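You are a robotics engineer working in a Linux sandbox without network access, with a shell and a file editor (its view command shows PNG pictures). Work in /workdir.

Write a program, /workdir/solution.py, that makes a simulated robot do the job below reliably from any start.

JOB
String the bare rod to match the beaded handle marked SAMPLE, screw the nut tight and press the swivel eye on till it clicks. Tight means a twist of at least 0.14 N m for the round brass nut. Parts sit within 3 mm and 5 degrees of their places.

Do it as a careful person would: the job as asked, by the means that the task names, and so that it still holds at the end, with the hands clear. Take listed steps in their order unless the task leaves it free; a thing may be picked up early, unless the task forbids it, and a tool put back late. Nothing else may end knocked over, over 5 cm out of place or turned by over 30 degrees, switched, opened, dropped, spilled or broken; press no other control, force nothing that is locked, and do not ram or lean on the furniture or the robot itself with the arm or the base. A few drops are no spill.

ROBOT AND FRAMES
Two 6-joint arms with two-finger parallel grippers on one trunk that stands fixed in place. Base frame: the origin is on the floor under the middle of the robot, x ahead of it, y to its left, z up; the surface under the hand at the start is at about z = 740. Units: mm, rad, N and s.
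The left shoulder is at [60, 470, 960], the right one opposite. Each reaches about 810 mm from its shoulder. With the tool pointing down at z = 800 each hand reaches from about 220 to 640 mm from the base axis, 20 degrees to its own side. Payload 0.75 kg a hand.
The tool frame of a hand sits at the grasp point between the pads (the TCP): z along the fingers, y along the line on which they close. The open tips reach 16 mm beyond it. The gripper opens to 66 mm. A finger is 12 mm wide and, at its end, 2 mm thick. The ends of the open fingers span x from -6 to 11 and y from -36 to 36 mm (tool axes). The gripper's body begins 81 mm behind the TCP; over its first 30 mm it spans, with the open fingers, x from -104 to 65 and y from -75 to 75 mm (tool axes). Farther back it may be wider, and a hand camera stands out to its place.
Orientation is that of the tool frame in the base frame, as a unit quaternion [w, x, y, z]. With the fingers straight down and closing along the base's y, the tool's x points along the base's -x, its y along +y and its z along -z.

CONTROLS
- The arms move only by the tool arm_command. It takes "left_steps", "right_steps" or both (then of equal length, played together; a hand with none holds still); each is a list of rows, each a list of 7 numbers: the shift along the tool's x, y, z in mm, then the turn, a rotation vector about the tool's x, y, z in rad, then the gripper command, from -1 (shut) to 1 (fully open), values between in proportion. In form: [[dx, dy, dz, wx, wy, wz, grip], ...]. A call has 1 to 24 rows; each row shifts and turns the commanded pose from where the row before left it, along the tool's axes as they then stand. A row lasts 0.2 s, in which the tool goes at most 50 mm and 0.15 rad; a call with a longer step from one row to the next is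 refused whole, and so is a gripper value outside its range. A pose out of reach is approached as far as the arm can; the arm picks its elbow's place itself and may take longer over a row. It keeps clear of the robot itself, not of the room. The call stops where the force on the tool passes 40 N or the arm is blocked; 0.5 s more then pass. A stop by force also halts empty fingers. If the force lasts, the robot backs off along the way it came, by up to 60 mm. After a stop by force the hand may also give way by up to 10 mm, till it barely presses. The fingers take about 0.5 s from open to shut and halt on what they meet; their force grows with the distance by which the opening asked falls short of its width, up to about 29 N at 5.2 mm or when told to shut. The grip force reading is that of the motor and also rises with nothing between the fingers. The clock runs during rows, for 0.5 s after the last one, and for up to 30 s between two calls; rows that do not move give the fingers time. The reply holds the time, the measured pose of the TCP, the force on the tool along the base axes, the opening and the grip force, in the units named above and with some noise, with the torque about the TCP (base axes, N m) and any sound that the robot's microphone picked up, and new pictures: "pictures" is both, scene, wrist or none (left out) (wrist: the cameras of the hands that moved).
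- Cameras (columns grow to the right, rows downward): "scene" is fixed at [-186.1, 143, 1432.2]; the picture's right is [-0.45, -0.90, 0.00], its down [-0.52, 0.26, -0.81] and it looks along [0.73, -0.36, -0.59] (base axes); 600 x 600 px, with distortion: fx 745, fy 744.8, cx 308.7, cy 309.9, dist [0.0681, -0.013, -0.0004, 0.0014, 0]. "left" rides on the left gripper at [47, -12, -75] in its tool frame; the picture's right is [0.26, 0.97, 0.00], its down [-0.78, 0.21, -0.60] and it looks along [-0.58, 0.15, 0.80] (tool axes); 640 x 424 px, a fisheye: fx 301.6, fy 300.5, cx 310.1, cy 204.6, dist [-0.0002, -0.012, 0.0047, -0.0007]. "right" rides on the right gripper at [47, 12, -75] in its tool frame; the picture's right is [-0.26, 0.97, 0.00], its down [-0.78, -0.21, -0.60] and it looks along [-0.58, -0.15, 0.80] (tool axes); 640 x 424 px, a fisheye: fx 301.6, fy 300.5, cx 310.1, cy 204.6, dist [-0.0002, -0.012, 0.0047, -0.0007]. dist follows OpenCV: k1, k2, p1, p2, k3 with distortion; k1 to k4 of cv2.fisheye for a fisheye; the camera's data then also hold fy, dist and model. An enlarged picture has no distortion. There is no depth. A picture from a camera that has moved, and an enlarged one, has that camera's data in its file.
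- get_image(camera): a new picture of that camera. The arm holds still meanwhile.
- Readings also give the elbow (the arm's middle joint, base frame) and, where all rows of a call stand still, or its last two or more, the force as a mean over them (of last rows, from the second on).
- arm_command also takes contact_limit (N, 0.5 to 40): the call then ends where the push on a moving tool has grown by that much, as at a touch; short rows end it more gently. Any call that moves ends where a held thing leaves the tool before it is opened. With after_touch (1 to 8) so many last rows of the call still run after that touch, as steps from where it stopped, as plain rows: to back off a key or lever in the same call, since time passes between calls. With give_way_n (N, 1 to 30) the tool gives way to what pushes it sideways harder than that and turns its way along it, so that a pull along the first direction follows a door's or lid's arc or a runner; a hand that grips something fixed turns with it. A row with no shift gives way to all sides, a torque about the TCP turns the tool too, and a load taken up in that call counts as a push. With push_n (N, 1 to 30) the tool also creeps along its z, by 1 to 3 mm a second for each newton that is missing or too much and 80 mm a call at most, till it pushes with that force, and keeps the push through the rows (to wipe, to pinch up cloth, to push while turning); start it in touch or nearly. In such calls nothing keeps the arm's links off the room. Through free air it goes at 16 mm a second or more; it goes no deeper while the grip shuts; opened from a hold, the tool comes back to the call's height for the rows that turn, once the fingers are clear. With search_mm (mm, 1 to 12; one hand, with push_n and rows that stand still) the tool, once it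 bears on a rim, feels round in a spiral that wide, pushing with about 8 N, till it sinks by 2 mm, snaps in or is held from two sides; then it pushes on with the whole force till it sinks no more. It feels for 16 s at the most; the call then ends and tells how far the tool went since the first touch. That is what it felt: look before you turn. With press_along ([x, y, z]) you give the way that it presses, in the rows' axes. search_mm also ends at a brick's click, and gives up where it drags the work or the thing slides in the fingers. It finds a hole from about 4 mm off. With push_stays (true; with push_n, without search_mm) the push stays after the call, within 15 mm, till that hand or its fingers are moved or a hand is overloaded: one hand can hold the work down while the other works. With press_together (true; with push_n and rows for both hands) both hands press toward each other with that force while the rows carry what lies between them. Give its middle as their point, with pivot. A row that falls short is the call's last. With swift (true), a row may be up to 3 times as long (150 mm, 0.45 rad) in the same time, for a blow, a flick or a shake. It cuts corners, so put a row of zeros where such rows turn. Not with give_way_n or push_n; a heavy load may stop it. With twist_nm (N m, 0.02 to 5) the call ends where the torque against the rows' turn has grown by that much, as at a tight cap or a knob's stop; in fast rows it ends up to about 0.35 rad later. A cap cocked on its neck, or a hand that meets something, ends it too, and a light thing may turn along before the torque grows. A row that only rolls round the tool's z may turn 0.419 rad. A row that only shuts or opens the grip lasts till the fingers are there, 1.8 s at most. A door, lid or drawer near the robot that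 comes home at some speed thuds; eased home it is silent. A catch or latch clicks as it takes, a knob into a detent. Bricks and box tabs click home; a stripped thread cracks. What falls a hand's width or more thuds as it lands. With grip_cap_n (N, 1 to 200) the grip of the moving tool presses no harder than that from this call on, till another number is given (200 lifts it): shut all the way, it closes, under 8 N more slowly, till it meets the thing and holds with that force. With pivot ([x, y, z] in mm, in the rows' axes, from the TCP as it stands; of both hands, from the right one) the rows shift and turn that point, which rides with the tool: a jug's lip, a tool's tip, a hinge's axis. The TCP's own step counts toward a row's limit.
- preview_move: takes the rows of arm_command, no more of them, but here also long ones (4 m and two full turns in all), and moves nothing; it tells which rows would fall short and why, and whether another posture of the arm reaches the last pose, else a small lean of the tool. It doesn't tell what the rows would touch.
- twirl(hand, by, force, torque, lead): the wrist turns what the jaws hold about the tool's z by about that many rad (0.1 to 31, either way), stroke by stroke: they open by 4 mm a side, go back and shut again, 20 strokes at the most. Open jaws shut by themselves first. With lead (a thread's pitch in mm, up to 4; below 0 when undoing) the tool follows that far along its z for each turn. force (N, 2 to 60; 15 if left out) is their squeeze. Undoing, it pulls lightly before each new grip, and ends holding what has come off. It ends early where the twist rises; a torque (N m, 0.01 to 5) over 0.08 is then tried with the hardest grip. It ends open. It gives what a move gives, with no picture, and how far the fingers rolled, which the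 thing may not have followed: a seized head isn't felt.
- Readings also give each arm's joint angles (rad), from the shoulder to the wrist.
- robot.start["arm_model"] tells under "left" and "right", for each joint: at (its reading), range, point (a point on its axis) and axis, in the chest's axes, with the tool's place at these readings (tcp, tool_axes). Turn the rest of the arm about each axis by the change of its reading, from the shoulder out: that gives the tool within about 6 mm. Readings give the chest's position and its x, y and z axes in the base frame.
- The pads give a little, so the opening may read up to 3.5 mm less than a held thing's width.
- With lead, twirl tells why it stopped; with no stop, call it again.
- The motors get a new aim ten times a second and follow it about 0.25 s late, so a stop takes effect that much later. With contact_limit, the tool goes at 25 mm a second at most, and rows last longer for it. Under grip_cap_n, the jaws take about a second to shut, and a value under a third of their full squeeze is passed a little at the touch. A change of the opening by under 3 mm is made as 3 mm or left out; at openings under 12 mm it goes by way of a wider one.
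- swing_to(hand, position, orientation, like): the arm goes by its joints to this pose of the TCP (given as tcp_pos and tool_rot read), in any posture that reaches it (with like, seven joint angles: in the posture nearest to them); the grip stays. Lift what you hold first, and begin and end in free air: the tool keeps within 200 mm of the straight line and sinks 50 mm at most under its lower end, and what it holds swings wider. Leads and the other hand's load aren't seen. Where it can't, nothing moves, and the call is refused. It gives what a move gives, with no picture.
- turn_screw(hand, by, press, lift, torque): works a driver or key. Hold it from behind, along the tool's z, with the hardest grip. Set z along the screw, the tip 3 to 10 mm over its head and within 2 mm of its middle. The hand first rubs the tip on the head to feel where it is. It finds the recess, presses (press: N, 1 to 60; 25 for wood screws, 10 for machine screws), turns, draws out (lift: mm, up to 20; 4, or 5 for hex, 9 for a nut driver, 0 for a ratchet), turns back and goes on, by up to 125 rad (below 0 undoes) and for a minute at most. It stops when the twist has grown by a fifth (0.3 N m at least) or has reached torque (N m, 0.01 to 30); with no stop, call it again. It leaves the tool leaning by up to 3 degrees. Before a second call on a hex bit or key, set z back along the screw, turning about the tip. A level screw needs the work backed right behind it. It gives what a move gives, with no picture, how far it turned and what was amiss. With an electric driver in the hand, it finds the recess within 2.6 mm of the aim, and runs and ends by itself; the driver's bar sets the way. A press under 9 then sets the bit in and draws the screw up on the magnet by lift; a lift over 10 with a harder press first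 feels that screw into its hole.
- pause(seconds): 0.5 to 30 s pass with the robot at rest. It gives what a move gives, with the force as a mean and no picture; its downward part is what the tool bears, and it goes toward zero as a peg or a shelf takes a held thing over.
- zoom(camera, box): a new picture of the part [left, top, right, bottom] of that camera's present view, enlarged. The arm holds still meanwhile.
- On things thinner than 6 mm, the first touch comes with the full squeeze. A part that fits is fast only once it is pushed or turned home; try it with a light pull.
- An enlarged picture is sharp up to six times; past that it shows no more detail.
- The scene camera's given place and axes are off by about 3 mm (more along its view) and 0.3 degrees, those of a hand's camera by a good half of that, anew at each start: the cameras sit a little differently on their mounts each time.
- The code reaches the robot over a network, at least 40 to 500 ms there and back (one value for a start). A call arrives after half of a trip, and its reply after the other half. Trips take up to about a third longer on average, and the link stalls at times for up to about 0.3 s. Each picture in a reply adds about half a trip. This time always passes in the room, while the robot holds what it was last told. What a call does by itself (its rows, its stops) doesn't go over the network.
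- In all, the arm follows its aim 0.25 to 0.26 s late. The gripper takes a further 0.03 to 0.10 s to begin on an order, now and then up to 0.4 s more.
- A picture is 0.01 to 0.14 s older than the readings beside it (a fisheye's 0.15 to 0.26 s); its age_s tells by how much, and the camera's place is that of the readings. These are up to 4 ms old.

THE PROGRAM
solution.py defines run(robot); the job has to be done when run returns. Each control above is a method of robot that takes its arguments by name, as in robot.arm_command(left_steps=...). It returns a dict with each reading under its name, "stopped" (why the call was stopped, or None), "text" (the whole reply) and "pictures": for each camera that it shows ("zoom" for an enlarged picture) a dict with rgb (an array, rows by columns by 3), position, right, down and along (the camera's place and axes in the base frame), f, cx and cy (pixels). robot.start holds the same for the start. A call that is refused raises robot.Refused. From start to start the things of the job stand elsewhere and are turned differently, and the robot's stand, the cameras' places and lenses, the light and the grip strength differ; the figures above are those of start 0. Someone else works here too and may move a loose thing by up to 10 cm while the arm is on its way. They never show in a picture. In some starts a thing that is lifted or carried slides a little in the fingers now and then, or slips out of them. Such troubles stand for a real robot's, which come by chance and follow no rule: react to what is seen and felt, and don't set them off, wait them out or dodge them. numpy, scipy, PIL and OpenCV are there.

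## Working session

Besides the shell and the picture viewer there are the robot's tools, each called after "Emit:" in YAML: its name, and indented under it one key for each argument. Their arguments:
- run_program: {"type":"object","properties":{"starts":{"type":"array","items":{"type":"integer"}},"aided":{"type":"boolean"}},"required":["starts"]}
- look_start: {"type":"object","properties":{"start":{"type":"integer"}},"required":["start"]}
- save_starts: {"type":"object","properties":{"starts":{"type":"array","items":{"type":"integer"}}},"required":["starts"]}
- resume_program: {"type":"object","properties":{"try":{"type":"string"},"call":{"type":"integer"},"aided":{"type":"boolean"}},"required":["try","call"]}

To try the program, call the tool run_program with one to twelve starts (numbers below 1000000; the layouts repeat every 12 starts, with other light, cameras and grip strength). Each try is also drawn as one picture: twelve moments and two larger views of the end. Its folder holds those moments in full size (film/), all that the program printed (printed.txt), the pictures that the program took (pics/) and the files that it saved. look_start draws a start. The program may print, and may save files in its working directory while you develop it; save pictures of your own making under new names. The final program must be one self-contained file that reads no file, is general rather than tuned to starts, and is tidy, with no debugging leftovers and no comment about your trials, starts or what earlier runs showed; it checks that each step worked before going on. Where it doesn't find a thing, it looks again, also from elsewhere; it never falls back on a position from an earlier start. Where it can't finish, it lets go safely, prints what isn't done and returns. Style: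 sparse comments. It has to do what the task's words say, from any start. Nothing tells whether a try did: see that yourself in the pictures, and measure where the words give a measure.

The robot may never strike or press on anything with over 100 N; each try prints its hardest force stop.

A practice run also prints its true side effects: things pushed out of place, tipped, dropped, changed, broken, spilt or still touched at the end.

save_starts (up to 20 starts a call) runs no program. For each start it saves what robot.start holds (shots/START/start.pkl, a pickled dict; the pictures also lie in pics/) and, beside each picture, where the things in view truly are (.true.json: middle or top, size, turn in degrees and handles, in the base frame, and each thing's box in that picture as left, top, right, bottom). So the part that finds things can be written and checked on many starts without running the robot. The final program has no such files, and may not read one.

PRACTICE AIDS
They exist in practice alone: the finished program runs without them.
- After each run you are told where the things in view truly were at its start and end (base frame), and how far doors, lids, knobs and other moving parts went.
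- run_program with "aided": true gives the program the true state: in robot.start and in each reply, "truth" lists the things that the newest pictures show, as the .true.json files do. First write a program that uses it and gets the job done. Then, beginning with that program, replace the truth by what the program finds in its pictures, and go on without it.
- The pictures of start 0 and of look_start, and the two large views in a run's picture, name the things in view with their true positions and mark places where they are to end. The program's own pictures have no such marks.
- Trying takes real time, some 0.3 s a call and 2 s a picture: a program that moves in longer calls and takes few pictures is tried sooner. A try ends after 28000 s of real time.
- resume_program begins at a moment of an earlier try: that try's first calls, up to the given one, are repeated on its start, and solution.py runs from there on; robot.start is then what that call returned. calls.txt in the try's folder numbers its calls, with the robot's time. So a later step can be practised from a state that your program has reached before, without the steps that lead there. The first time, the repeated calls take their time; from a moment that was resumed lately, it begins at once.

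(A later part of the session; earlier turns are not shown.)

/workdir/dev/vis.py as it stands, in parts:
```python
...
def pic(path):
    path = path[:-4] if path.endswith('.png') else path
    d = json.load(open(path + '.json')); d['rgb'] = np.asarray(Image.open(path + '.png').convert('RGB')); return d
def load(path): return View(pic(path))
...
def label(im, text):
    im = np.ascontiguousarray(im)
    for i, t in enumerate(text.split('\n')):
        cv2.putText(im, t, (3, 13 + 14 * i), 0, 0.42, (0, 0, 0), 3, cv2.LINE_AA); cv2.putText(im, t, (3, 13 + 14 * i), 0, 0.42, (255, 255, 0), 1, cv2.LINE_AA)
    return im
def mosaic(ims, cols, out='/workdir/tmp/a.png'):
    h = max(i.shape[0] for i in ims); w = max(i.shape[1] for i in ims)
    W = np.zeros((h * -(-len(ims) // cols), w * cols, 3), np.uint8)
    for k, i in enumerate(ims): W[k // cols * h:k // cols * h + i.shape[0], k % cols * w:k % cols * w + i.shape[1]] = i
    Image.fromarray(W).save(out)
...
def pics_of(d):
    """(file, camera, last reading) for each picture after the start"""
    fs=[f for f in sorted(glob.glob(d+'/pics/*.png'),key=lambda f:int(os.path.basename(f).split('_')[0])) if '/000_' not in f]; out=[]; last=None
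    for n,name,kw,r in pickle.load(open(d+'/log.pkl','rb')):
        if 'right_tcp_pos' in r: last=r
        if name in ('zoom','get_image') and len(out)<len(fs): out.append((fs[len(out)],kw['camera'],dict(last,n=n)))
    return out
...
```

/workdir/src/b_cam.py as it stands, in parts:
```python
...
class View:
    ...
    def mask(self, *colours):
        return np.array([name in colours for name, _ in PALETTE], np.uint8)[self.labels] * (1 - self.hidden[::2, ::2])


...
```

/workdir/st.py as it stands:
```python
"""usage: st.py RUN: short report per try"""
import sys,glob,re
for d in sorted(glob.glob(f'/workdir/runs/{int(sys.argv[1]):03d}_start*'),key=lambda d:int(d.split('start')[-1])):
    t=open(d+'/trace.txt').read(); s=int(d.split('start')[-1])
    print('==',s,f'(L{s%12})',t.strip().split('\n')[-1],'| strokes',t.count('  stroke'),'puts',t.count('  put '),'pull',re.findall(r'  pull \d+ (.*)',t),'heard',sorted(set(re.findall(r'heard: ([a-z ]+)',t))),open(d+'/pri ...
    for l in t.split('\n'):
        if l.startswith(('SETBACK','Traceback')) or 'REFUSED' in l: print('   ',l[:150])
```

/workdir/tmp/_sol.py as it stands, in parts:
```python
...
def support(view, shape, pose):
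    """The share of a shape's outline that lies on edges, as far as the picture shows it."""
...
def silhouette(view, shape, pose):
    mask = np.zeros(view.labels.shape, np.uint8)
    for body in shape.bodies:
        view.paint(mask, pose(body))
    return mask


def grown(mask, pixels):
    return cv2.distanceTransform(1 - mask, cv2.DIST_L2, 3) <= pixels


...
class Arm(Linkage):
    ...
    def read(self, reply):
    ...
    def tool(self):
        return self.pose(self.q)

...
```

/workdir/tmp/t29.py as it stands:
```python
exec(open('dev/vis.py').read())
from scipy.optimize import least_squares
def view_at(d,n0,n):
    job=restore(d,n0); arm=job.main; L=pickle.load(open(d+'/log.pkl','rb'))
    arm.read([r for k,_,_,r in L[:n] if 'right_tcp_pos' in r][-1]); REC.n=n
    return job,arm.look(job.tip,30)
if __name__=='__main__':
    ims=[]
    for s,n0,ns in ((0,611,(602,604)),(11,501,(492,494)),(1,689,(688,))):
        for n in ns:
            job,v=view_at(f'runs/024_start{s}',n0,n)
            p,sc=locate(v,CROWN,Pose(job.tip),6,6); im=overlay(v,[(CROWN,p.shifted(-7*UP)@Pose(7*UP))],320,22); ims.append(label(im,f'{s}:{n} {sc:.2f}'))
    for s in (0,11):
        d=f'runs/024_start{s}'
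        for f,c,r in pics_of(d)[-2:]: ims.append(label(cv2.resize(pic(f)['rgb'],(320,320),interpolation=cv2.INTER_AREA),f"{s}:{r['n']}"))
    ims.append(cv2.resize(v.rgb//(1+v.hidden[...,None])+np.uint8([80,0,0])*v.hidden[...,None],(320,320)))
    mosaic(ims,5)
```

Emit:
run_program:
  starts: [12,13,14,15,16,17,18,19,20,21,22,23]
  aided: false

```text
start 12: the program ran to its end; ended at 854 s after 520 calls; force stops 0; side effects: none; picture: runs/028_start12/film.png
truly, at the start (base frame, mm): brass end cup middle [644.0, -267.0, 746.0], turned -97.0 degrees; brown bead middle [392.0, -328.0, 749.0], turned 155.0 degrees; cream spacer middle [551.0, -338.0, 744.0], turned 40.0 degrees; black bead middle [630.0, -212.0, 749.0], turned 133.0 degrees; teal spacer middle [294.0, -385.0, 744.0], turned -106.0 degrees; long red bead middle [591.0, -464.0, 763.0], turned -78.0 degrees; teal spacer middle [259.0, -186.0, 744.0], turned -104.0 degrees; black bead middle [537.0, -635.0, 749.0], turned -150.0 degrees; cream spacer middle [516.0, -129.0, 752.0], turned -31.0 degrees; brown bead middle [444.0, -400.0, 757.0], turned -37.0 degrees; brass end cup middle [455.0, -525.0, 754.0], turned 90.0 degrees; round brass nut middle [574.0, -259.0, 744.0], turned -22.0 degrees; swivel eye middle [573.0, 78.0, 746.0], turned 134.0 degrees; letter e type block middle [445.0, 143.0, 764.0], turned -90.0 degrees; letter m type block middle [445.0, 195.0, 764.0], turned -90.0 degrees; letter d type block middle [505.0, 143.0, 764.0], turned -90.0 degrees
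truly, at the end (base frame, mm): brass end cup middle [465.0, -270.0, 801.0], turned -148.0 degrees; brown bead middle [466.0, -270.0, 816.0], turned 172.0 degrees; cream spacer middle [465.0, -270.0, 919.0], turned 115.0 degrees; black bead middle [465.0, -270.0, 906.0], turned 121.0 degrees; teal spacer middle [465.0, -269.0, 855.0], turned -60.0 degrees; long red bead middle [465.0, -269.0, 874.0], turned -55.0 degrees; teal spacer middle [465.0, -270.0, 893.0], turned -23.0 degrees; black bead middle [465.0, -269.0, 842.0], turned -86.0 degrees; cream spacer middle [465.0, -270.0, 829.0], turned -18.0 degrees; brown bead middle [465.0, -270.0, 932.0], turned -24.0 degrees; brass end cup middle [465.0, -270.0, 947.0], turned 119.0 degrees; round brass nut middle [465.0, -270.0, 957.0], turned -159.0 degrees; swivel eye middle [465.0, -270.0, 983.0], turned 63.0 degrees; blue clamp frame middle [415.0, 450.0, 756.0], turned -90.0 degrees; frame rest middle [415.0, 450.0, 747.0], turned -90.0 degrees; type board middle [505.0, 705.0, 744.0], turned -90.0 degrees

start 13: the program ran to its end; ended at 1084 s after 552 calls; force stops 0; side effects: none; picture: runs/028_start13/film.png
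truly, at the start (base frame, mm): brass end cup middle [283.0, 138.0, 746.0], turned 96.0 degrees; brown bead middle [533.0, -166.0, 749.0], turned 23.0 degrees; cream spacer middle [303.0, 80.0, 744.0], turned -96.0 degrees; black bead middle [559.0, -70.0, 749.0], turned -55.0 degrees; teal spacer middle [439.0, -155.0, 744.0], turned -41.0 degrees; long red bead middle [584.0, 72.0, 763.0], turned 175.0 degrees; teal spacer middle [517.0, 134.0, 752.0], turned 145.0 degrees; black bead middle [370.0, -233.0, 757.0], turned 0.0 degrees; cream spacer middle [357.0, 81.0, 744.0], turned -58.0 degrees; brown bead middle [365.0, -100.0, 749.0], turned -101.0 degrees; brass end cup middle [395.0, -352.0, 754.0], turned 91.0 degrees; round brass nut middle [498.0, -418.0, 744.0], turned -89.0 degrees; swivel eye middle [408.0, -12.0, 746.0], turned 95.0 degrees; bare handle rod middle [465.0, -70.0, 860.0], turned -90.0 degrees; yellow bead middle [483.0, 91.0, 757.0], turned 71.0 degrees; pink spacer middle [454.0, -291.0, 752.0], turned 91.0 degrees
truly, at the end (base frame, mm): brass end cup middle [465.0, -70.0, 801.0], turned 41.0 degrees; brown bead middle [465.0, -70.0, 932.0], turned 1.0 degrees; cream spacer middle [465.0, -70.0, 919.0], turned -129.0 degrees; black bead middle [465.0, -70.0, 906.0], turned -35.0 degrees; teal spacer middle [465.0, -70.0, 855.0], turned -72.0 degrees; long red bead middle [465.0, -71.0, 874.0], turned 107.0 degrees; teal spacer middle [465.0, -71.0, 893.0], turned 147.0 degrees; black bead middle [465.0, -71.0, 842.0], turned 76.0 degrees; cream spacer middle [465.0, -70.0, 829.0], turned -74.0 degrees; brown bead middle [465.0, -71.0, 816.0], turned -19.0 degrees; brass end cup middle [465.0, -71.0, 947.0], turned -78.0 degrees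; round brass nut middle [465.0, -70.0, 957.0], turned -58.0 degrees; swivel eye middle [465.0, -70.0, 983.0], turned -179.0 degrees; blue clamp frame middle [415.0, 650.0, 756.0], turned -90.0 degrees; frame rest middle [415.0, 650.0, 747.0], turned -90.0 degrees; letter a type block middle [445.0, 447.0, 764.0], turned -90.0 degrees

start 14: the program ran to its end; ended at 1171 s after 654 calls; force stops 0; side effects: none; picture: runs/028_start14/film.png
truly, at the start (base frame, mm): brass end cup middle [343.0, 77.0, 746.0], turned 125.0 degrees; brown bead middle [280.0, -179.0, 749.0], turned -138.0 degrees; cream spacer middle [599.0, -13.0, 752.0], turned 162.0 degrees; black bead middle [342.0, -168.0, 749.0], turned -20.0 degrees; teal spacer middle [553.0, -36.0, 750.0], turned 98.0 degrees; long red bead middle [477.0, -74.0, 755.0], turned -153.0 degrees; teal spacer middle [649.0, -118.0, 744.0], turned 97.0 degrees; black bead middle [730.0, -302.0, 749.0], turned 12.0 degrees; cream spacer middle [391.0, -213.0, 744.0], turned 14.0 degrees; brown bead middle [402.0, 155.0, 749.0], turned 11.0 degrees; brass end cup middle [456.0, -440.0, 754.0], turned 89.0 degrees; round brass nut middle [600.0, -165.0, 744.0], turned -104.0 degrees; swivel eye middle [466.0, -219.0, 749.0], turned 165.0 degrees; bare handle rod middle [465.0, -170.0, 860.0], turned -90.0 degrees; letter e type block middle [445.0, 243.0, 764.0], turned -90.0 degrees; yellow bead middle [486.0, 7.0, 757.0], turned 83.0 degrees
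truly, at the end (base frame, mm): brass end cup middle [465.0, -170.0, 801.0], turned 113.0 degrees; brown bead middle [465.0, -170.0, 816.0], turned 108.0 degrees; cream spacer middle [465.0, -170.0, 919.0], turned -140.0 degrees; black bead middle [465.0, -170.0, 842.0], turned -71.0 degrees; teal spacer middle [466.0, -170.0, 855.0], turned -69.0 degrees; long red bead middle [465.0, -170.0, 874.0], turned -124.0 degrees; teal spacer middle [465.0, -170.0, 893.0], turned 65.0 degrees; black bead middle [465.0, -170.0, 906.0], turned 43.0 degrees; cream spacer middle [465.0, -170.0, 829.0], turned -53.0 degrees; brown bead middle [465.0, -169.0, 932.0], turned 28.0 degrees; brass end cup middle [465.0, -169.0, 947.0], turned 135.0 degrees; round brass nut middle [465.0, -170.0, 957.0], turned -160.0 degrees; swivel eye middle [489.0, -549.0, 746.0], turned -170.0 degrees; blue clamp frame middle [415.0, 550.0, 756.0], turned -90.0 degrees; frame rest middle [415.0, 550.0, 747.0], turned -90.0 degrees; type holder middle [553.0, 550.0, 758.0], turned -90.0 degrees
Not done: press the eye on (the right arm was stopped: stopped in row 7 (right hand): the held thing left the tool; the commanded pose is now the measured one).

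start 15: the program ran to its end; ended at 1221 s after 651 calls; force stops 0; side effects: none; picture: runs/028_start15/film.png
truly, at the start (base frame, mm): brass end cup middle [309.0, 0.0, 750.0], turned -15.0 degrees; brown bead middle [543.0, -201.0, 749.0], turned -6.0 degrees; cream spacer middle [451.0, -50.0, 752.0], turned 100.0 degrees; black bead middle [592.0, -85.0, 749.0], turned 4.0 degrees; teal spacer middle [354.0, -477.0, 744.0], turned -9.0 degrees; long red bead middle [530.0, -429.0, 763.0], turned 63.0 degrees; teal spacer middle [391.0, -202.0, 744.0], turned -71.0 degrees; black bead middle [344.0, -265.0, 749.0], turned -117.0 degrees; cream spacer middle [680.0, -408.0, 744.0], turned 48.0 degrees; brown bead middle [675.0, -150.0, 749.0], turned 76.0 degrees; brass end cup middle [455.0, -425.0, 754.0], turned 90.0 degrees; round brass nut middle [488.0, -506.0, 744.0], turned 12.0 degrees; swivel eye middle [345.0, 163.0, 746.0], turned -15.0 degrees; bare handle rod middle [465.0, -170.0, 860.0], turned -90.0 degrees; bead board middle [405.0, 8.0, 744.0], turned -80.0 degrees; yellow bead middle [356.0, -61.0, 757.0], turned 100.0 degrees
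truly, at the end (base frame, mm): brass end cup middle [465.0, -170.0, 801.0], turned -71.0 degrees; brown bead middle [465.0, -170.0, 816.0], turned -39.0 degrees; cream spacer middle [465.0, -170.0, 919.0], turned 77.0 degrees; black bead middle [465.0, -170.0, 906.0], turned 5.0 degrees; teal spacer middle [465.0, -170.0, 855.0], turned -57.0 degrees; long red bead middle [465.0, -170.0, 874.0], turned 58.0 degrees; teal spacer middle [465.0, -170.0, 893.0], turned -123.0 degrees; black bead middle [465.0, -170.0, 842.0], turned -177.0 degrees; cream spacer middle [465.0, -171.0, 829.0], turned 102.0 degrees; brown bead middle [465.0, -170.0, 932.0], turned 136.0 degrees; brass end cup middle [465.0, -170.0, 947.0], turned 112.0 degrees; round brass nut middle [465.0, -170.0, 957.0], turned 13.0 degrees; swivel eye middle [559.0, -716.0, 746.0], turned -93.0 degrees; blue clamp frame middle [415.0, 550.0, 756.0], turned -90.0 degrees; frame rest middle [415.0, 550.0, 747.0], turned -90.0 degrees; type holder middle [553.0, 550.0, 758.0], turned -90.0 degrees
Not done: press the eye on (the right arm was stopped: stopped in row 7 (right hand): the held thing left the tool; the commanded pose is now the measured one).

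start 16: the program ran to its end; ended at 1185 s after 641 calls; force stops 0; side effects: none; picture: runs/028_start16/film.png
truly, at the start (base frame, mm): brass end cup middle [572.0, 72.0, 754.0], turned 160.0 degrees; brown bead middle [548.0, -139.0, 749.0], turned 154.0 degrees; cream spacer middle [561.0, 233.0, 750.0], turned -105.0 degrees; black bead middle [414.0, -41.0, 752.0], turned -86.0 degrees; teal spacer middle [597.0, -57.0, 744.0], turned 138.0 degrees; long red bead middle [681.0, -280.0, 755.0], turned -70.0 degrees; teal spacer middle [420.0, 269.0, 744.0], turned 158.0 degrees; black bead middle [557.0, -396.0, 749.0], turned -108.0 degrees; cream spacer middle [498.0, 8.0, 744.0], turned 87.0 degrees; brown bead middle [636.0, 131.0, 749.0], turned -96.0 degrees; brass end cup middle [455.0, -325.0, 754.0], turned 90.0 degrees; round brass nut middle [298.0, -131.0, 744.0], turned 38.0 degrees; swivel eye middle [252.0, 68.0, 746.0], turned 103.0 degrees; bare handle rod middle [465.0, -70.0, 860.0], turned -90.0 degrees; letter e type block middle [445.0, 343.0, 764.0], turned -90.0 degrees; letter m type block middle [445.0, 395.0, 764.0], turned -90.0 degrees
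truly, at the end (base frame, mm): brass end cup middle [465.0, -70.0, 801.0], turned 155.0 degrees; brown bead middle [465.0, -70.0, 816.0], turned 155.0 degrees; cream spacer middle [465.0, -69.0, 919.0], turned 151.0 degrees; black bead middle [465.0, -69.0, 906.0], turned -78.0 degrees; teal spacer middle [465.0, -70.0, 855.0], turned 107.0 degrees; long red bead middle [465.0, -70.0, 874.0], turned -30.0 degrees; teal spacer middle [465.0, -69.0, 893.0], turned 92.0 degrees; black bead middle [464.0, -70.0, 842.0], turned -149.0 degrees; cream spacer middle [465.0, -70.0, 829.0], turned 29.0 degrees; brown bead middle [465.0, -69.0, 932.0], turned -131.0 degrees; brass end cup middle [465.0, -70.0, 947.0], turned 41.0 degrees; round brass nut middle [465.0, -70.0, 957.0], turned -83.0 degrees; swivel eye middle [465.0, -70.0, 983.0], turned 179.0 degrees; blue clamp frame middle [415.0, 650.0, 756.0], turned -90.0 degrees; frame rest middle [415.0, 650.0, 747.0], turned -90.0 degrees; letter a type block middle [445.0, 447.0, 764.0], turned -90.0 degrees

start 17: the program ran to its end; ended at 847 s after 498 calls; force stops 0; side effects: none; picture: runs/028_start17/film.png
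truly, at the start (base frame, mm): brass end cup middle [550.0, -27.0, 754.0], turned -159.0 degrees; brown bead middle [573.0, -237.0, 749.0], turned 175.0 degrees; cream spacer middle [572.0, -333.0, 744.0], turned -179.0 degrees; black bead middle [682.0, -195.0, 749.0], turned 81.0 degrees; teal spacer middle [294.0, -384.0, 744.0], turned -86.0 degrees; long red bead middle [308.0, -491.0, 755.0], turned 32.0 degrees; teal spacer middle [458.0, -52.0, 752.0], turned -109.0 degrees; cream spacer middle [663.0, -459.0, 744.0], turned -44.0 degrees; brown bead middle [349.0, -194.0, 749.0], turned -149.0 degrees; brass end cup middle [451.0, -570.0, 754.0], turned 94.0 degrees; round brass nut middle [403.0, -328.0, 744.0], turned -80.0 degrees; swivel eye middle [361.0, 23.0, 746.0], turned -96.0 degrees; bare handle rod middle [465.0, -270.0, 860.0], turned -90.0 degrees; letter e type block middle [445.0, 143.0, 764.0], turned -90.0 degrees; letter m type block middle [445.0, 195.0, 764.0], turned -90.0 degrees; letter d type block middle [505.0, 143.0, 764.0], turned -90.0 degrees
truly, at the end (base frame, mm): brass end cup middle [465.0, -270.0, 801.0], turned -132.0 degrees; brown bead middle [465.0, -270.0, 932.0], turned 73.0 degrees; cream spacer middle [465.0, -270.0, 829.0], turned -97.0 degrees; black bead middle [465.0, -270.0, 906.0], turned 12.0 degrees; teal spacer middle [465.0, -269.0, 855.0], turned -142.0 degrees; long red bead middle [465.0, -270.0, 874.0], turned -2.0 degrees; teal spacer middle [465.0, -270.0, 893.0], turned -122.0 degrees; black bead middle [465.0, -269.0, 842.0], turned 89.0 degrees; cream spacer middle [465.0, -270.0, 919.0], turned -62.0 degrees; brown bead middle [465.0, -270.0, 816.0], turned -171.0 degrees; brass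 end cup middle [465.0, -270.0, 947.0], turned 126.0 degrees; round brass nut middle [465.0, -270.0, 957.0], turned 152.0 degrees; swivel eye middle [465.0, -270.0, 983.0], turned -175.0 degrees; blue clamp frame middle [415.0, 450.0, 756.0], turned -90.0 degrees; frame rest middle [415.0, 450.0, 747.0], turned -90.0 degrees; pink spacer middle [507.0, -506.0, 752.0], turned 94.0 degrees

start 18: the program ran to its end; ended at 1071 s after 600 calls; force stops 0; side effects: none; picture: runs/028_start18/film.png
truly, at the start (base frame, mm): brass end cup middle [578.0, 161.0, 754.0], turned -4.0 degrees; brown bead middle [517.0, -210.0, 757.0], turned 16.0 degrees; cream spacer middle [549.0, -139.0, 744.0], turned -34.0 degrees; black bead middle [284.0, 132.0, 749.0], turned -126.0 degrees; teal spacer middle [486.0, -375.0, 752.0], turned -96.0 degrees; long red bead middle [334.0, 42.0, 755.0], turned 11.0 degrees; teal spacer middle [499.0, 233.0, 750.0], turned -101.0 degrees; black bead middle [628.0, -290.0, 749.0], turned 110.0 degrees; cream spacer middle [589.0, -61.0, 744.0], turned 162.0 degrees; brown bead middle [482.0, -151.0, 749.0], turned 176.0 degrees; brass end cup middle [398.0, -344.0, 754.0], turned 85.0 degrees; round brass nut middle [393.0, -102.0, 744.0], turned 109.0 degrees; swivel eye middle [312.0, -18.0, 746.0], turned -152.0 degrees; bare handle rod middle [465.0, -70.0, 860.0], turned -90.0 degrees; pink spacer middle [463.0, -289.0, 752.0], turned 85.0 degrees; letter e type block middle [445.0, 343.0, 764.0], turned -90.0 degrees
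truly, at the end (base frame, mm): brass end cup middle [465.0, -71.0, 801.0], turned 139.0 degrees; brown bead middle [465.0, -70.0, 932.0], turned -20.0 degrees; cream spacer middle [465.0, -71.0, 829.0], turned -30.0 degrees; black bead middle [465.0, -70.0, 906.0], turned -134.0 degrees; teal spacer middle [465.0, -71.0, 855.0], turned -5.0 degrees; long red bead middle [464.0, -70.0, 874.0], turned -5.0 degrees; teal spacer middle [464.0, -70.0, 893.0], turned 33.0 degrees; black bead middle [465.0, -71.0, 842.0], turned 140.0 degrees; cream spacer middle [465.0, -70.0, 919.0], turned 161.0 degrees; brown bead middle [465.0, -70.0, 816.0], turned 52.0 degrees; brass end cup middle [465.0, -70.0, 947.0], turned -133.0 degrees; round brass nut middle [465.0, -70.0, 957.0], turned 79.0 degrees; swivel eye middle [465.0, -70.0, 983.0], turned -171.0 degrees; blue clamp frame middle [415.0, 650.0, 756.0], turned -90.0 degrees; frame rest middle [415.0, 650.0, 747.0], turned -90.0 degrees; letter a type block middle [445.0, 447.0, 764.0], turned -90.0 degrees

start 19: the program ran to its end; ended at 1005 s after 546 calls; force stops 0; side effects: none; picture: runs/028_start19/film.png
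truly, at the start (base frame, mm): brass end cup middle [379.0, 47.0, 746.0], turned -176.0 degrees; brown bead middle [526.0, -205.0, 749.0], turned 107.0 degrees; cream spacer middle [614.0, -424.0, 744.0], turned 14.0 degrees; black bead middle [573.0, -173.0, 753.0], turned 59.0 degrees; teal spacer middle [424.0, -370.0, 744.0], turned 9.0 degrees; long red bead middle [550.0, -345.0, 755.0], turned 116.0 degrees; teal spacer middle [606.0, -244.0, 744.0], turned -177.0 degrees; black bead middle [544.0, -280.0, 749.0], turned 106.0 degrees; cream spacer middle [357.0, -276.0, 744.0], turned -104.0 degrees; brown bead middle [644.0, -113.0, 749.0], turned -6.0 degrees; brass end cup middle [409.0, -583.0, 754.0], turned 93.0 degrees; round brass nut middle [482.0, -366.0, 744.0], turned 152.0 degrees; swivel eye middle [548.0, 76.0, 746.0], turned 158.0 degrees; bare handle rod middle [465.0, -270.0, 860.0], turned -90.0 degrees; yellow bead middle [455.0, -135.0, 757.0], turned 90.0 degrees; letter e type block middle [445.0, 143.0, 764.0], turned -90.0 degrees
truly, at the end (base frame, mm): brass end cup middle [465.0, -270.0, 801.0], turned 119.0 degrees; brown bead middle [465.0, -270.0, 816.0], turned 118.0 degrees; cream spacer middle [465.0, -269.0, 829.0], turned 87.0 degrees; black bead middle [465.0, -270.0, 906.0], turned 59.0 degrees; teal spacer middle [465.0, -270.0, 855.0], turned 109.0 degrees; long red bead middle [465.0, -270.0, 874.0], turned 156.0 degrees; teal spacer middle [465.0, -270.0, 893.0], turned 126.0 degrees; black bead middle [465.0, -270.0, 842.0], turned -14.0 degrees; cream spacer middle [465.0, -270.0, 919.0], turned -110.0 degrees; brown bead middle [465.0, -270.0, 932.0], turned 29.0 degrees; brass end cup middle [465.0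, -270.0, 947.0], turned 117.0 degrees; round brass nut middle [465.0, -270.0, 957.0], turned -65.0 degrees; swivel eye middle [465.0, -270.0, 983.0], turned 51.0 degrees; pink spacer middle [466.0, -520.0, 752.0], turned 93.0 degrees; blue clamp frame middle [415.0, 450.0, 756.0], turned -90.0 degrees; bead board middle [466.0, -520.0, 744.0], turned -87.0 degrees

start 20: the program ran to its end; ended at 1516 s after 493 calls; force stops 0; side effects: none; picture: runs/028_start20/film.png
truly, at the start (base frame, mm): brass end cup middle [554.0, 157.0, 746.0], turned -76.0 degrees; brown bead middle [588.0, -386.0, 757.0], turned -138.0 degrees; cream spacer middle [552.0, 20.0, 752.0], turned 73.0 degrees; black bead middle [635.0, -200.0, 752.0], turned 99.0 degrees; teal spacer middle [645.0, -428.0, 744.0], turned -48.0 degrees; long red bead middle [316.0, -427.0, 755.0], turned 9.0 degrees; teal spacer middle [609.0, -56.0, 744.0], turned -91.0 degrees; black bead middle [364.0, -327.0, 749.0], turned -90.0 degrees; cream spacer middle [720.0, -323.0, 744.0], turned 131.0 degrees; brown bead middle [483.0, -54.0, 757.0], turned 125.0 degrees; brass end cup middle [455.0, -425.0, 754.0], turned 90.0 degrees; round brass nut middle [601.0, -282.0, 752.0], turned 107.0 degrees; swivel eye middle [475.0, -220.0, 750.0], turned -29.0 degrees; yellow bead middle [410.0, -68.0, 757.0], turned 75.0 degrees; bare handle rod middle [465.0, -170.0, 860.0], turned -90.0 degrees; letter e type block middle [445.0, 243.0, 764.0], turned -90.0 degrees
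truly, at the end (base frame, mm): brass end cup middle [465.0, -170.0, 801.0], turned -91.0 degrees; brown bead middle [465.0, -170.0, 816.0], turned -117.0 degrees; cream spacer middle [552.0, 20.0, 752.0], turned 73.0 degrees; black bead middle [635.0, -200.0, 752.0], turned 99.0 degrees; teal spacer middle [645.0, -428.0, 744.0], turned -48.0 degrees; long red bead middle [316.0, -427.0, 755.0], turned 9.0 degrees; teal spacer middle [609.0, -56.0, 744.0], turned -91.0 degrees; black bead middle [364.0, -327.0, 749.0], turned -90.0 degrees; cream spacer middle [720.0, -323.0, 744.0], turned 131.0 degrees; brown bead middle [483.0, -54.0, 757.0], turned 125.0 degrees; brass end cup middle [455.0, -425.0, 754.0], turned 90.0 degrees; round brass nut middle [601.0, -282.0, 752.0], turned 107.0 degrees; swivel eye middle [475.0, -220.0, 750.0], turned -29.0 degrees; blue clamp frame middle [415.0, 550.0, 756.0], turned -90.0 degrees; frame rest middle [415.0, 550.0, 747.0], turned -90.0 degrees; type holder middle [553.0, 550.0, 758.0], turned -90.0 degrees
Not done: string the rod, tighten the nut, press the eye on (no cream spacer was found).

start 21: the program ran to its end; ended at 1128 s after 545 calls; force stops 0; side effects: none; picture: runs/028_start21/film.png
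truly, at the start (base frame, mm): brass end cup middle [596.0, 126.0, 746.0], turned 145.0 degrees; brown bead middle [318.0, -259.0, 749.0], turned -100.0 degrees; cream spacer middle [510.0, -231.0, 749.0], turned -89.0 degrees; black bead middle [364.0, -233.0, 749.0], turned -98.0 degrees; teal spacer middle [573.0, -567.0, 744.0], turned -107.0 degrees; long red bead middle [540.0, -10.0, 763.0], turned -174.0 degrees; teal spacer middle [341.0, 81.0, 744.0], turned -129.0 degrees; black bead middle [616.0, -504.0, 753.0], turned -116.0 degrees; cream spacer middle [342.0, -172.0, 744.0], turned -20.0 degrees; brown bead middle [691.0, -173.0, 749.0], turned -82.0 degrees; brass end cup middle [461.0, -475.0, 754.0], turned 91.0 degrees; round brass nut middle [318.0, -420.0, 744.0], turned 136.0 degrees; swivel eye middle [601.0, -177.0, 746.0], turned -2.0 degrees; letter e type block middle [445.0, 193.0, 764.0], turned -90.0 degrees; yellow bead middle [462.0, -76.0, 757.0], turned 89.0 degrees; bare handle rod middle [465.0, -220.0, 860.0], turned -90.0 degrees
truly, at the end (base frame, mm): brass end cup middle [464.0, -220.0, 801.0], turned 85.0 degrees; brown bead middle [465.0, -220.0, 816.0], turned -152.0 degrees; cream spacer middle [465.0, -220.0, 919.0], turned -79.0 degrees; black bead middle [465.0, -220.0, 842.0], turned -22.0 degrees; teal spacer middle [465.0, -220.0, 855.0], turned -58.0 degrees; long red bead middle [465.0, -220.0, 874.0], turned -139.0 degrees; teal spacer middle [464.0, -220.0, 893.0], turned -176.0 degrees; black bead middle [465.0, -220.0, 906.0], turned -18.0 degrees; cream spacer middle [465.0, -220.0, 829.0], turned -57.0 degrees; brown bead middle [465.0, -220.0, 932.0], turned -134.0 degrees; brass end cup middle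 [465.0, -220.0, 947.0], turned 121.0 degrees; round brass nut middle [465.0, -220.0, 957.0], turned 78.0 degrees; swivel eye middle [465.0, -220.0, 983.0], turned 34.0 degrees; blue clamp frame middle [415.0, 500.0, 756.0], turned -90.0 degrees; frame rest middle [415.0, 500.0, 747.0], turned -90.0 degrees; type holder middle [553.0, 500.0, 758.0], turned -90.0 degrees

start 22: the program ran to its end; ended at 1054 s after 588 calls; force stops 0; side effects: none; picture: runs/028_start22/film.png
truly, at the start (base frame, mm): brass end cup middle [254.0, -28.0, 746.0], turned 43.0 degrees; brown bead middle [718.0, -404.0, 749.0], turned 34.0 degrees; cream spacer middle [358.0, -109.0, 744.0], turned -9.0 degrees; black bead middle [420.0, 173.0, 749.0], turned 163.0 degrees; teal spacer middle [399.0, -509.0, 744.0], turned 104.0 degrees; long red bead middle [547.0, -133.0, 755.0], turned 91.0 degrees; teal spacer middle [361.0, -191.0, 744.0], turned 179.0 degrees; black bead middle [595.0, -263.0, 749.0], turned 139.0 degrees; cream spacer middle [427.0, -243.0, 752.0], turned 26.0 degrees; brown bead middle [358.0, 94.0, 749.0], turned 152.0 degrees; brass end cup middle [349.0, -361.0, 754.0], turned 86.0 degrees; round brass nut middle [375.0, -37.0, 744.0], turned -125.0 degrees; swivel eye middle [650.0, -91.0, 746.0], turned 175.0 degrees; bare handle rod middle [465.0, -170.0, 860.0], turned -90.0 degrees; pink spacer middle [412.0, -305.0, 752.0], turned 86.0 degrees; bead board middle [412.0, -305.0, 744.0], turned -94.0 degrees
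truly, at the end (base frame, mm): brass end cup middle [466.0, -170.0, 801.0], turned -142.0 degrees; brown bead middle [465.0, -169.0, 932.0], turned 89.0 degrees; cream spacer middle [465.0, -170.0, 919.0], turned -80.0 degrees; black bead middle [465.0, -170.0, 842.0], turned 123.0 degrees; teal spacer middle [465.0, -170.0, 855.0], turned -93.0 degrees; long red bead middle [465.0, -170.0, 874.0], turned 83.0 degrees; teal spacer middle [465.0, -170.0, 893.0], turned 144.0 degrees; black bead middle [465.0, -170.0, 906.0], turned 101.0 degrees; cream spacer middle [465.0, -170.0, 829.0], turned 16.0 degrees; brown bead middle [465.0, -170.0, 816.0], turned 148.0 degrees; brass end cup middle [465.0, -170.0, 947.0], turned 8.0 degrees; round brass nut middle [465.0, -170.0, 957.0], turned -167.0 degrees; swivel eye middle [465.0, -170.0, 983.0], turned 57.0 degrees; blue clamp frame middle [415.0, 550.0, 756.0], turned -90.0 degrees; frame rest middle [415.0, 550.0, 747.0], turned -90.0 degrees; type holder middle [553.0, 550.0, 758.0], turned -90.0 degrees

start 23: the program ran to its end; ended at 941 s after 508 calls; force stops 0; side effects: none; picture: runs/028_start23/film.png
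truly, at the start (base frame, mm): brass end cup middle [357.0, 85.0, 746.0], turned -94.0 degrees; brown bead middle [278.0, -401.0, 749.0], turned -116.0 degrees; cream spacer middle [542.0, -269.0, 744.0], turned -62.0 degrees; black bead middle [482.0, -322.0, 753.0], turned -70.0 degrees; teal spacer middle [598.0, -266.0, 744.0], turned 35.0 degrees; long red bead middle [502.0, -129.0, 763.0], turned 69.0 degrees; teal spacer middle [364.0, 20.0, 752.0], turned -152.0 degrees; black bead middle [553.0, -345.0, 749.0], turned 144.0 degrees; cream spacer middle [555.0, -625.0, 744.0], turned 142.0 degrees; brown bead middle [658.0, -172.0, 749.0], turned -156.0 degrees; brass end cup middle [476.0, -546.0, 754.0], turned 87.0 degrees; round brass nut middle [534.0, -216.0, 744.0], turned -59.0 degrees; swivel eye middle [653.0, -228.0, 746.0], turned 98.0 degrees; bare handle rod middle [465.0, -270.0, 860.0], turned -90.0 degrees; yellow bead middle [369.0, -121.0, 757.0], turned 89.0 degrees; bead board middle [430.0, -62.0, 744.0], turned -91.0 degrees
truly, at the end (base frame, mm): brass end cup middle [465.0, -269.0, 801.0], turned -170.0 degrees; brown bead middle [465.0, -270.0, 816.0], turned 16.0 degrees; cream spacer middle [465.0, -269.0, 919.0], turned -105.0 degrees; black bead middle [465.0, -270.0, 842.0], turned 12.0 degrees; teal spacer middle [465.0, -270.0, 855.0], turned -24.0 degrees; long red bead middle [465.0, -270.0, 874.0], turned 55.0 degrees; teal spacer middle [466.0, -270.0, 893.0], turned 173.0 degrees; black bead middle [465.0, -269.0, 906.0], turned -147.0 degrees; cream spacer middle [465.0, -269.0, 829.0], turned 162.0 degrees; brown bead middle [465.0, -270.0, 932.0], turned -166.0 degrees; brass end cup middle [465.0, -270.0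, 947.0], turned 128.0 degrees; round brass nut middle [465.0, -270.0, 957.0], turned -70.0 degrees; swivel eye middle [465.0, -270.0, 983.0], turned 169.0 degrees; blue clamp frame middle [415.0, 450.0, 756.0], turned -90.0 degrees; frame rest middle [415.0, 450.0, 747.0], turned -90.0 degrees; type board middle [505.0, 705.0, 744.0], turned -90.0 degrees
```

```bash
cd /workdir && python3 st.py 28 | sed 's/the right arm was stopped: stopped in//; s/; the commanded.*//; s/real.*cpu/cpu/' | cut -c1-130
```

```text
== 12 (L0) cpu 114.72 | strokes 10 puts 1 pull [] heard ['snap', 'thud'] 
    SETBACK 125 the black bead is not where it was
    SETBACK 450 there is no room to take the brass eye
== 13 (L1) cpu 220.98 | strokes 10 puts 2 pull [] heard ['snap', 'thud'] 
    SETBACK 144 the teal spacer is not where it was
== 14 (L2) cpu 171.28 | strokes 10 puts 5 pull [] heard ['thud'] Not done: press the eye on ( row 7 (right hand): the held thing l
    SETBACK 38 the brass cup is not where it was
    SETBACK 98 the cream spacer is not where it was
    SETBACK 188 the red bead is not where it was
    SETBACK 251 the black bead is not where it was
    SETBACK 317 the brown bead is not where it was
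    SETBACK 490 the brass eye is not seen in the hand
    SETBACK 513 the brass eye is not seen in the hand
    SETBACK 535  row 1 (right hand): the held thing left the tool
    SETBACK 557  row 5 (right hand): the held thing left the tool
    SETBACK 580 the brass eye is not seen in the hand
    SETBACK 604 the brass eye is not seen in the hand
    SETBACK 629 the brass eye is not seen in the hand
    SETBACK 648  row 7 (right hand): the held thing left the tool
== 15 (L3) cpu 141.1 | strokes 10 puts 8 pull [] heard ['thud'] Not done: press the eye on ( row 7 (right hand): the held thing le
    SETBACK 485 the brass eye is not seen in the hand
    SETBACK 510 the brass eye is not seen in the hand
    SETBACK 534 the brass eye is not seen in the hand
    SETBACK 557 the brass eye is not seen in the hand
    SETBACK 580 the brass eye is not seen in the hand
    SETBACK 604 the brass eye is not seen in the hand
    SETBACK 627 the brass eye is not seen in the hand
    SETBACK 645  row 7 (right hand): the held thing left the tool
== 16 (L4) cpu 119.2 | strokes 10 puts 5 pull [] heard ['snap'] 
    SETBACK 41 the brass cup is not where it was
    SETBACK 601 the brass eye did not go onto the rod
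== 17 (L5) cpu 156.21 | strokes 10 puts 0 pull [] heard ['snap', 'thud'] 
    SETBACK 101 the cream spacer is not where it was
== 18 (L6) cpu 160.47 | strokes 10 puts 2 pull [] heard ['snap', 'thud'] 
    SETBACK 79 the brass cup is not where it was
    SETBACK 311 the black bead is not where it was
    SETBACK 320 the black bead is not where it was
    SETBACK 577 the fingers missed the eye's ring
== 19 (L7) cpu 186.74 | strokes 10 puts 1 pull [] heard ['snap', 'thud'] 
    SETBACK 193 the red bead is not where it was
    SETBACK 347  row 6 (right hand): the held thing left the tool
    SETBACK 494  row 5 (right hand): the held thing left the tool
== 20 (L8) cpu 598.18 | strokes 0 puts 1 pull [] heard [] Not done: string the rod, tighten the nut, press the eye on (no cream sp
    SETBACK 186 the right arm was stopped: out of reach
    SETBACK 270 the cream spacer is not where it was
    SETBACK 390 the cream spacer is not where it was
    SETBACK 489 the left arm was stopped: out of reach
== 21 (L9) cpu 148.69 | strokes 10 puts 1 pull [] heard ['snap', 'thud'] 
    SETBACK 502 the brass eye did not go onto the rod
== 22 (L10) cpu 210.66 | strokes 10 puts 3 pull [] heard ['snap', 'thud'] 
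    SETBACK 48  row 6 (right hand): the held thing left the tool
    SETBACK 199 the teal spacer is not where it was
    SETBACK 531 the brass eye is not seen in the hand
== 23 (L11) cpu 125.46 | strokes 10 puts 0 pull [] heard ['snap', 'thud'] 
    SETBACK 67 the brown bead is not where it was
    SETBACK 319 the brown bead did not go onto the rod
```

```bash
cd /workdir && grep -B7 "SETBACK 485" runs/028_start15/trace.txt | cut -c1-150; grep -B5 "SETBACK 490\|SETBACK 535" runs/028_start14/trace.txt | cut -c1-150; grep -h "  load" runs/028_start*/trace.txt | awk '$4<17' | awk '{print $4}' | sort -n | uniq -c | tr '\n' ';'; python3 - <<'E'
exec(open('dev/vis.py').read())
ims=[]
for s,n in ((15,485),(15,510),(14,490),(22,531)):
    for f,c,r in [p for p in pics_of(f'runs/028_start{s}') if p[2]['n']<n][-2:]: ims.append(label(cv2.resize(pic(f)['rgb'],(300,300),interpolation=cv2.INTER_AREA),f"{s}:{r['n']}"))
mosaic(ims,4)
E
```

```text
   settle [-0.24  0.14 -0.93] [0.2 0.9 2.4]
   settle [-0.16 -0.36  0.32] [0.9 0.8 2.8]
  closed 479 15.0
  load 481 0.77 15.0 [2.3  0.09 9.02] [-1.11  0.09 -2.43] 1.69 [-0.99  0.02  0.15]
  lookout [ 0.  0. 22.] [ 0.  0. 12.] 14.8 6.53
  mount (np.float64(0.3584005322119654), (np.float64(1.684007012407102), 7.0))
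  load 484 0.39 15.0 [2.26 0.06 9.5 ] [-0.04 -0.03  0.48] 0.19 [-0.99  0.02  0.16]
SETBACK 485 the brass eye is not seen in the hand
  closed 484 14.8
  load 486 0.78 14.8 [ 3.97 -0.07 13.21] [-0.53 -0.07 -0.2 ] 0.76 [-0.82  0.01  0.57]
  lookout [ 0.  0. 22.] [-5.66  5.66 12.  ] 6.68 6.58
  mount (np.float64(1.5963910081795005), (np.float64(1.4263910857450643), 7.0))
  load 489 0.35 14.8 [ 3.77  0.03 13.34] [-0.21  0.09  0.13] 0.4 [-0.82  0.01  0.57]
SETBACK 490 the brass eye is not seen in the hand
--
  closed 531 15.2
  load 533 0.9 15.9 [ 3.6  -0.09 10.64] [ 0.01 -0.09 -0.26] 3.37 [-0.91  0.02  0.41]
  lookout [ 0.  0. 22.] [-4.24  4.24 12.  ] 10.67 6.94
  mount (np.float64(0.7151887067382516), (np.float64(1.6859709629430255), 7.0))
  # 534 arm_command stopped in row 1 (right hand): the held thing left the tool; the commanded pose is now the measured one
SETBACK 535 the right arm was stopped: stopped in row 1 (right hand): the held thing left the tool; the commanded pose is now the measured one
      1 14.4;      6 14.6;      5 14.7;     11 14.8;      3 14.9;     27 15.0;      1 15.1;      8 15.2;      1 15.9;
```

View /workdir/tmp/a.png

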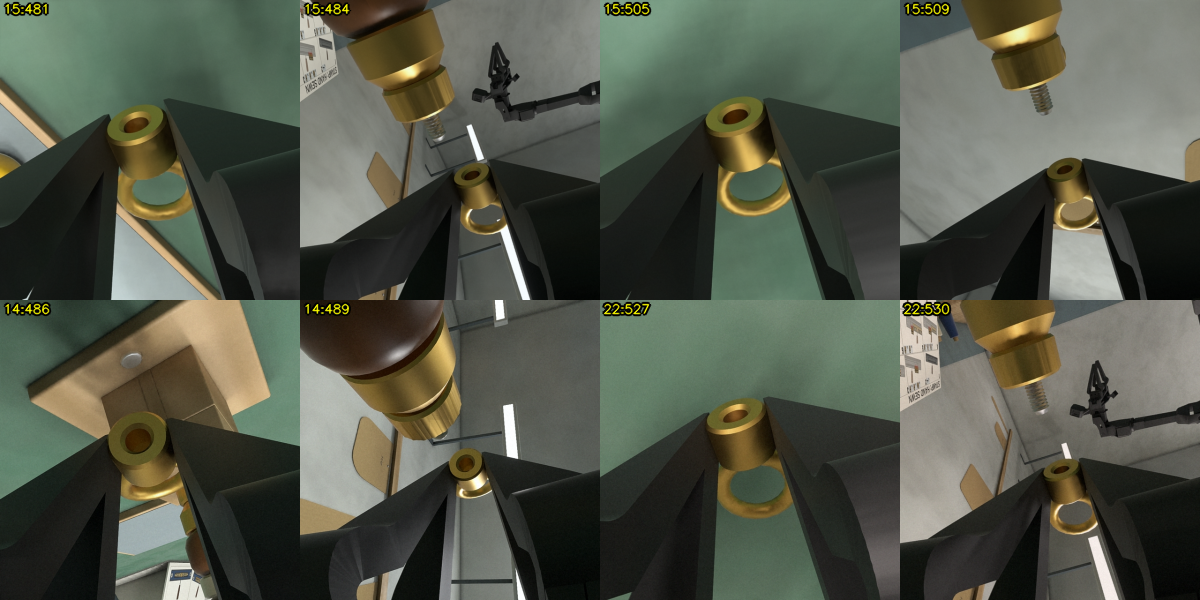

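```bash
cd /workdir && cat > tmp/t33.py <<'E'
exec(open('tmp/t29.py').read().split("if __name__")[0])
import re
for s,n0,n in ((15,485,484),(14,490,489),(22,531,530)):
    job,v=view_at(f'runs/028_start{s}',n0,n); arm=job.main; p=arm.tool@arm.load.pose
    ins=silhouette(v,arm.load.shape,p); ar=grown(ins,8)&~grown(ins,2)&(v.hidden[::2,::2]==0)
    print(s,'support',round(support(v,arm.load.shape,p),2),'cream around',v.mask('cream')[ar].mean().round(2))
for d in sorted(glob.glob('runs/02[468]_start*')):
    t=open(d+'/trace.txt').read(); L={n:(k,kw,r) for n,k,kw,r in pickle.load(open(d+'/log.pkl','rb'))}
    for m in re.finditer(r'# (\d+) arm_command stopped in row (\d+) \((\w+) hand\): the held',t):
        n=int(m[1]); h=m[3]; pre=t[:m.start()]
        print(d[5:],n,'row',m[2],'/',len(L[n][1][h+'_steps']),re.findall(r'== fetch (\w+ \w+)',pre)[-1],re.findall(r'  load (\d+ \S+ \S+ \[.*?\]).*(\[.*\])',pre)[-1],[(k,L[k][2][h+'_opening'],L[k][2][h+'_gripper_force']) for k in range(n-4,n+1) if h+'_opening' in L[k][2]])
E
python3 tmp/t33.py
```

```text
15 support 0.53 cream around 0.7
14 support 0.63 cream around 0.91
22 support 0.53 cream around 0.97
024_start0 420 row 12 / 14 brass nut ('362 0.88 18.6 [ 4.07  0.14 12.24]', '[-0.21 -0.   -0.98]') [(416, 31.7, 0.0), (417, 31.7, 0.0), (418, 31.7, 0.1), (419, 19.3, 8.7), (420, 0.0, 22.4)]
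024_start0 426 row 10 / 14 brass nut ('362 0.88 18.6 [ 4.07  0.14 12.24]', '[-0.21 -0.   -0.98]') [(422, 32.0, 0.1), (423, 32.0, 0.2), (424, 32.0, 0.0), (425, 19.3, 7.7), (426, 12.0, 8.0)]
024_start0 435 row 11 / 14 brass nut ('362 0.88 18.6 [ 4.07  0.14 12.24]', '[-0.21 -0.   -0.98]') [(431, 31.7, 0.0), (432, 31.7, 0.0), (433, 31.7, 0.0), (434, 19.3, 7.6), (435, 0.0, 6.8)]
024_start0 445 row 11 / 14 brass nut ('362 0.88 18.6 [ 4.07  0.14 12.24]', '[-0.21 -0.   -0.98]') [(441, 32.0, 0.0), (442, 32.0, 0.2), (443, 32.0, 0.0), (444, 19.3, 8.2), (445, 0.0, 2.7)]
024_start0 452 row 12 / 14 brass nut ('362 0.88 18.6 [ 4.07  0.14 12.24]', '[-0.21 -0.   -0.98]') [(448, 32.0, 0.1), (449, 32.0, 0.0), (450, 32.0, 0.0), (451, 19.3, 8.2), (452, 0.0, 0.4)]
024_start0 461 row 11 / 14 brass nut ('362 0.88 18.6 [ 4.07  0.14 12.24]', '[-0.21 -0.   -0.98]') [(457, 32.0, 0.1), (458, 32.0, 0.1), (459, 32.0, 0.2), (460, 19.1, 8.4), (461, 0.5, 0.1)]
024_start0 470 row 6 / 14 brass nut ('362 0.88 18.6 [ 4.07  0.14 12.24]', '[-0.21 -0.   -0.98]') [(466, 32.4, 0.0), (467, 32.4, 0.1), (468, 32.4, 0.0), (469, 19.3, 8.2), (470, 0.0, 17.0)]
024_start0 480 row 11 / 14 brass nut ('362 0.88 18.6 [ 4.07  0.14 12.24]', '[-0.21 -0.   -0.98]') [(476, 32.0, 0.0), (477, 32.0, 0.1), (478, 32.0, 0.0), (479, 19.3, 8.3), (480, 0.0, 22.6)]
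024_start0 486 row 5 / 14 brass nut ('362 0.88 18.6 [ 4.07  0.14 12.24]', '[-0.21 -0.   -0.98]') [(482, 32.0, 0.0), (483, 32.0, 0.0), (484, 32.0, 0.0), (485, 19.3, 8.5), (486, 0.0, 5.8)]
024_start0 504 row 11 / 14 brass nut ('362 0.88 18.6 [ 4.07  0.14 12.24]', '[-0.21 -0.   -0.98]') [(500, 31.7, 0.0), (501, 31.7, 0.0), (502, 31.7, 0.0), (503, 18.9, 7.5), (504, 0.0, 7.7)]
024_start0 510 row 11 / 14 brass nut ('362 0.88 18.6 [ 4.07  0.14 12.24]', '[-0.21 -0.   -0.98]') [(506, 32.0, 0.0), (507, 32.0, 0.0), (508, 32.0, 0.0), (509, 18.9, 8.2), (510, 0.0, 0.3)]
024_start0 520 row 10 / 14 brass nut ('362 0.88 18.6 [ 4.07  0.14 12.24]', '[-0.21 -0.   -0.98]') [(516, 32.0, 0.0), (517, 32.0, 0.0), (518, 32.0, 0.0), (519, 18.9, 8.6), (520, 0.0, 21.0)]
024_start0 527 row 10 / 14 brass nut ('362 0.88 18.6 [ 4.07  0.14 12.24]', '[-0.21 -0.   -0.98]') [(523, 32.0, 0.3), (524, 32.0, 0.1), (525, 32.0, 0.0), (526, 18.9, 8.2), (527, 10.3, 13.2)]
024_start1 491 row 14 / 14 brass nut ('452 0.8 18.3 [ 5.21 -0.04 11.53]', '[ 0.13  0.   -0.99]') [(487, 18.8, 8.1), (488, 31.6, 0.0), (489, 31.6, 0.1), (490, 19.4, 8.4), (491, 4.9, 14.9)]
024_start1 523 row 10 / 14 brass nut ('452 0.8 18.3 [ 5.21 -0.04 11.53]', '[ 0.13  0.   -0.99]') [(519, 32.5, 0.1), (520, 32.5, 0.1), (521, 32.5, 0.0), (522, 18.6, 8.3), (523, 7.2, 0.0)]
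024_start1 533 row 6 / 14 brass nut ('452 0.8 18.3 [ 5.21 -0.04 11.53]', '[ 0.13  0.   -0.99]') [(529, 31.9, 0.1), (530, 31.9, 0.0), (531, 31.9, 0.1), (532, 19.4, 8.6), (533, 4.6, 29.9)]
024_start1 561 row 14 / 14 brass nut ('452 0.8 18.3 [ 5.21 -0.04 11.53]', '[ 0.13  0.   -0.99]') [(557, 32.5, 0.0), (558, 32.5, 0.1), (559, 32.5, 0.1), (560, 18.8, 8.4), (561, 0.0, 23.4)]
024_start1 570 row 6 / 14 brass nut ('452 0.8 18.3 [ 5.21 -0.04 11.53]', '[ 0.13  0.   -0.99]') [(566, 31.9, 0.0), (567, 31.9, 0.1), (568, 31.9, 0.0), (569, 19.4, 8.6), (570, 0.0, 23.5)]
024_start1 580 row 14 / 14 brass nut ('452 0.8 18.3 [ 5.21 -0.04 11.53]', '[ 0.13  0.   -0.99]') [(576, 31.9, 0.1), (577, 31.9, 0.0), (578, 31.9, 0.0), (579, 20.0, 10.2), (580, 8.1, 2.1)]
024_start1 590 row 6 / 14 brass nut ('452 0.8 18.3 [ 5.21 -0.04 11.53]', '[ 0.13  0.   -0.99]') [(586, 31.6, 0.1), (587, 31.6, 0.0), (588, 31.6, 0.0), (589, 19.1, 8.2), (590, 5.2, 4.4)]
024_start1 600 row 8 / 14 brass nut ('452 0.8 18.3 [ 5.21 -0.04 11.53]', '[ 0.13  0.   -0.99]') [(596, 31.9, 0.0), (597, 31.9, 0.1), (598, 31.9, 0.0), (599, 19.1, 8.1), (600, 0.0, 15.7)]
024_start1 610 row 6 / 14 brass nut ('452 0.8 18.3 [ 5.21 -0.04 11.53]', '[ 0.13  0.   -0.99]') [(606, 31.9, 0.1), (607, 31.9, 0.0), (608, 31.9, 0.0), (609, 18.6, 9.1), (610, 0.0, 23.9)]
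024_start1 617 row 14 / 14 brass nut ('452 0.8 18.3 [ 5.21 -0.04 11.53]', '[ 0.13  0.   -0.99]') [(613, 31.9, 0.0), (614, 31.9, 0.1), (615, 31.9, 0.1), (616, 18.6, 7.8), (617, 0.0, 2.0)]
026_start7 449 row 7 / 7 brass eye ('364 0.79 18.5 [ 3.06 -0.09 13.22]', '[ 0.21 -0.03 -0.98]') [(445, 32.1, 0.1), (446, 32.1, 0.0), (447, 31.9, 0.0), (448, 14.9, 28.8), (449, 0.0, 22.9)]
028_start14 534 row 1 / 24 brass eye ('533 0.9 15.9 [ 3.6  -0.09 10.64]', '[-0.91  0.02  0.41]') [(530, 31.8, 0.1), (531, 15.2, 33.2), (532, 15.9, 0.1), (534, 0.0, 25.9)]
028_start14 556 row 5 / 24 brass eye ('555 0.91 15.2 [ 4.08 -0.03 10.48]', '[-0.99  0.02  0.14]') [(552, 31.8, 0.1), (553, 15.2, 33.2), (554, 15.2, 32.7), (556, 0.0, 25.9)]
028_start14 648 row 7 / 7 brass eye ('628 0.35 15.2 [ 3.35 -0.2  11.64]', '[-1.    0.    0.08]') [(644, 31.8, 0.1), (645, 31.8, 0.0), (646, 31.8, 0.1), (647, 15.2, 32.7), (648, 0.0, 26.1)]
028_start15 645 row 7 / 7 brass eye ('626 0.31 15.0 [ 3.76  0.11 11.68]', '[-1.   -0.    0.09]') [(641, 32.0, 0.1), (642, 32.0, 0.2), (643, 32.0, 0.0), (644, 15.0, 33.0), (645, 0.0, 25.7)]
028_start19 347 row 6 / 7 brass cup ('326 0.86 25.9 [ 4.66  0.03 12.26]', '[-0.58 -0.   -0.82]') [(343, 40.0, 0.1), (344, 40.0, 0.1), (345, 40.0, 0.0), (346, 21.8, 30.0), (347, 0.0, 23.4)]
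028_start19 494 row 5 / 7 brass eye ('478 0.9 14.8 [ 4.88 -0.3  12.74]', '[-0.54  0.    0.84]') [(490, 31.8, 0.1), (491, 31.8, 0.1), (492, 31.8, 0.0), (493, 15.2, 30.1), (494, 0.0, 23.3)]Traceback (most recent call last):
  File "/workdir/tmp/t33.py", line 11, in <module>
    print(d[5:],n,'row',m[2],'/',len(L[n][1][h+'_steps']),re.findall(r'== fetch (\w+ \w+)',pre)[-1],re.findall(r'  load (\d+ \S+ \S+ \[.*?\]).*(\[.*\])',pre)[-1],[(k,L[k][2][h+'_opening'],L[k][2][h+'_gripper_force']) for k in range(n-4,n+1) if h+'_opening' in L[k][2]])
                                                                                                    ~~~~~~~~~~~~~~~~~~~~~~~~~~~~~~~~~~~~~~~~~~~~~~~~~~~~~~~~~^^^^
IndexError: list index out of range
```

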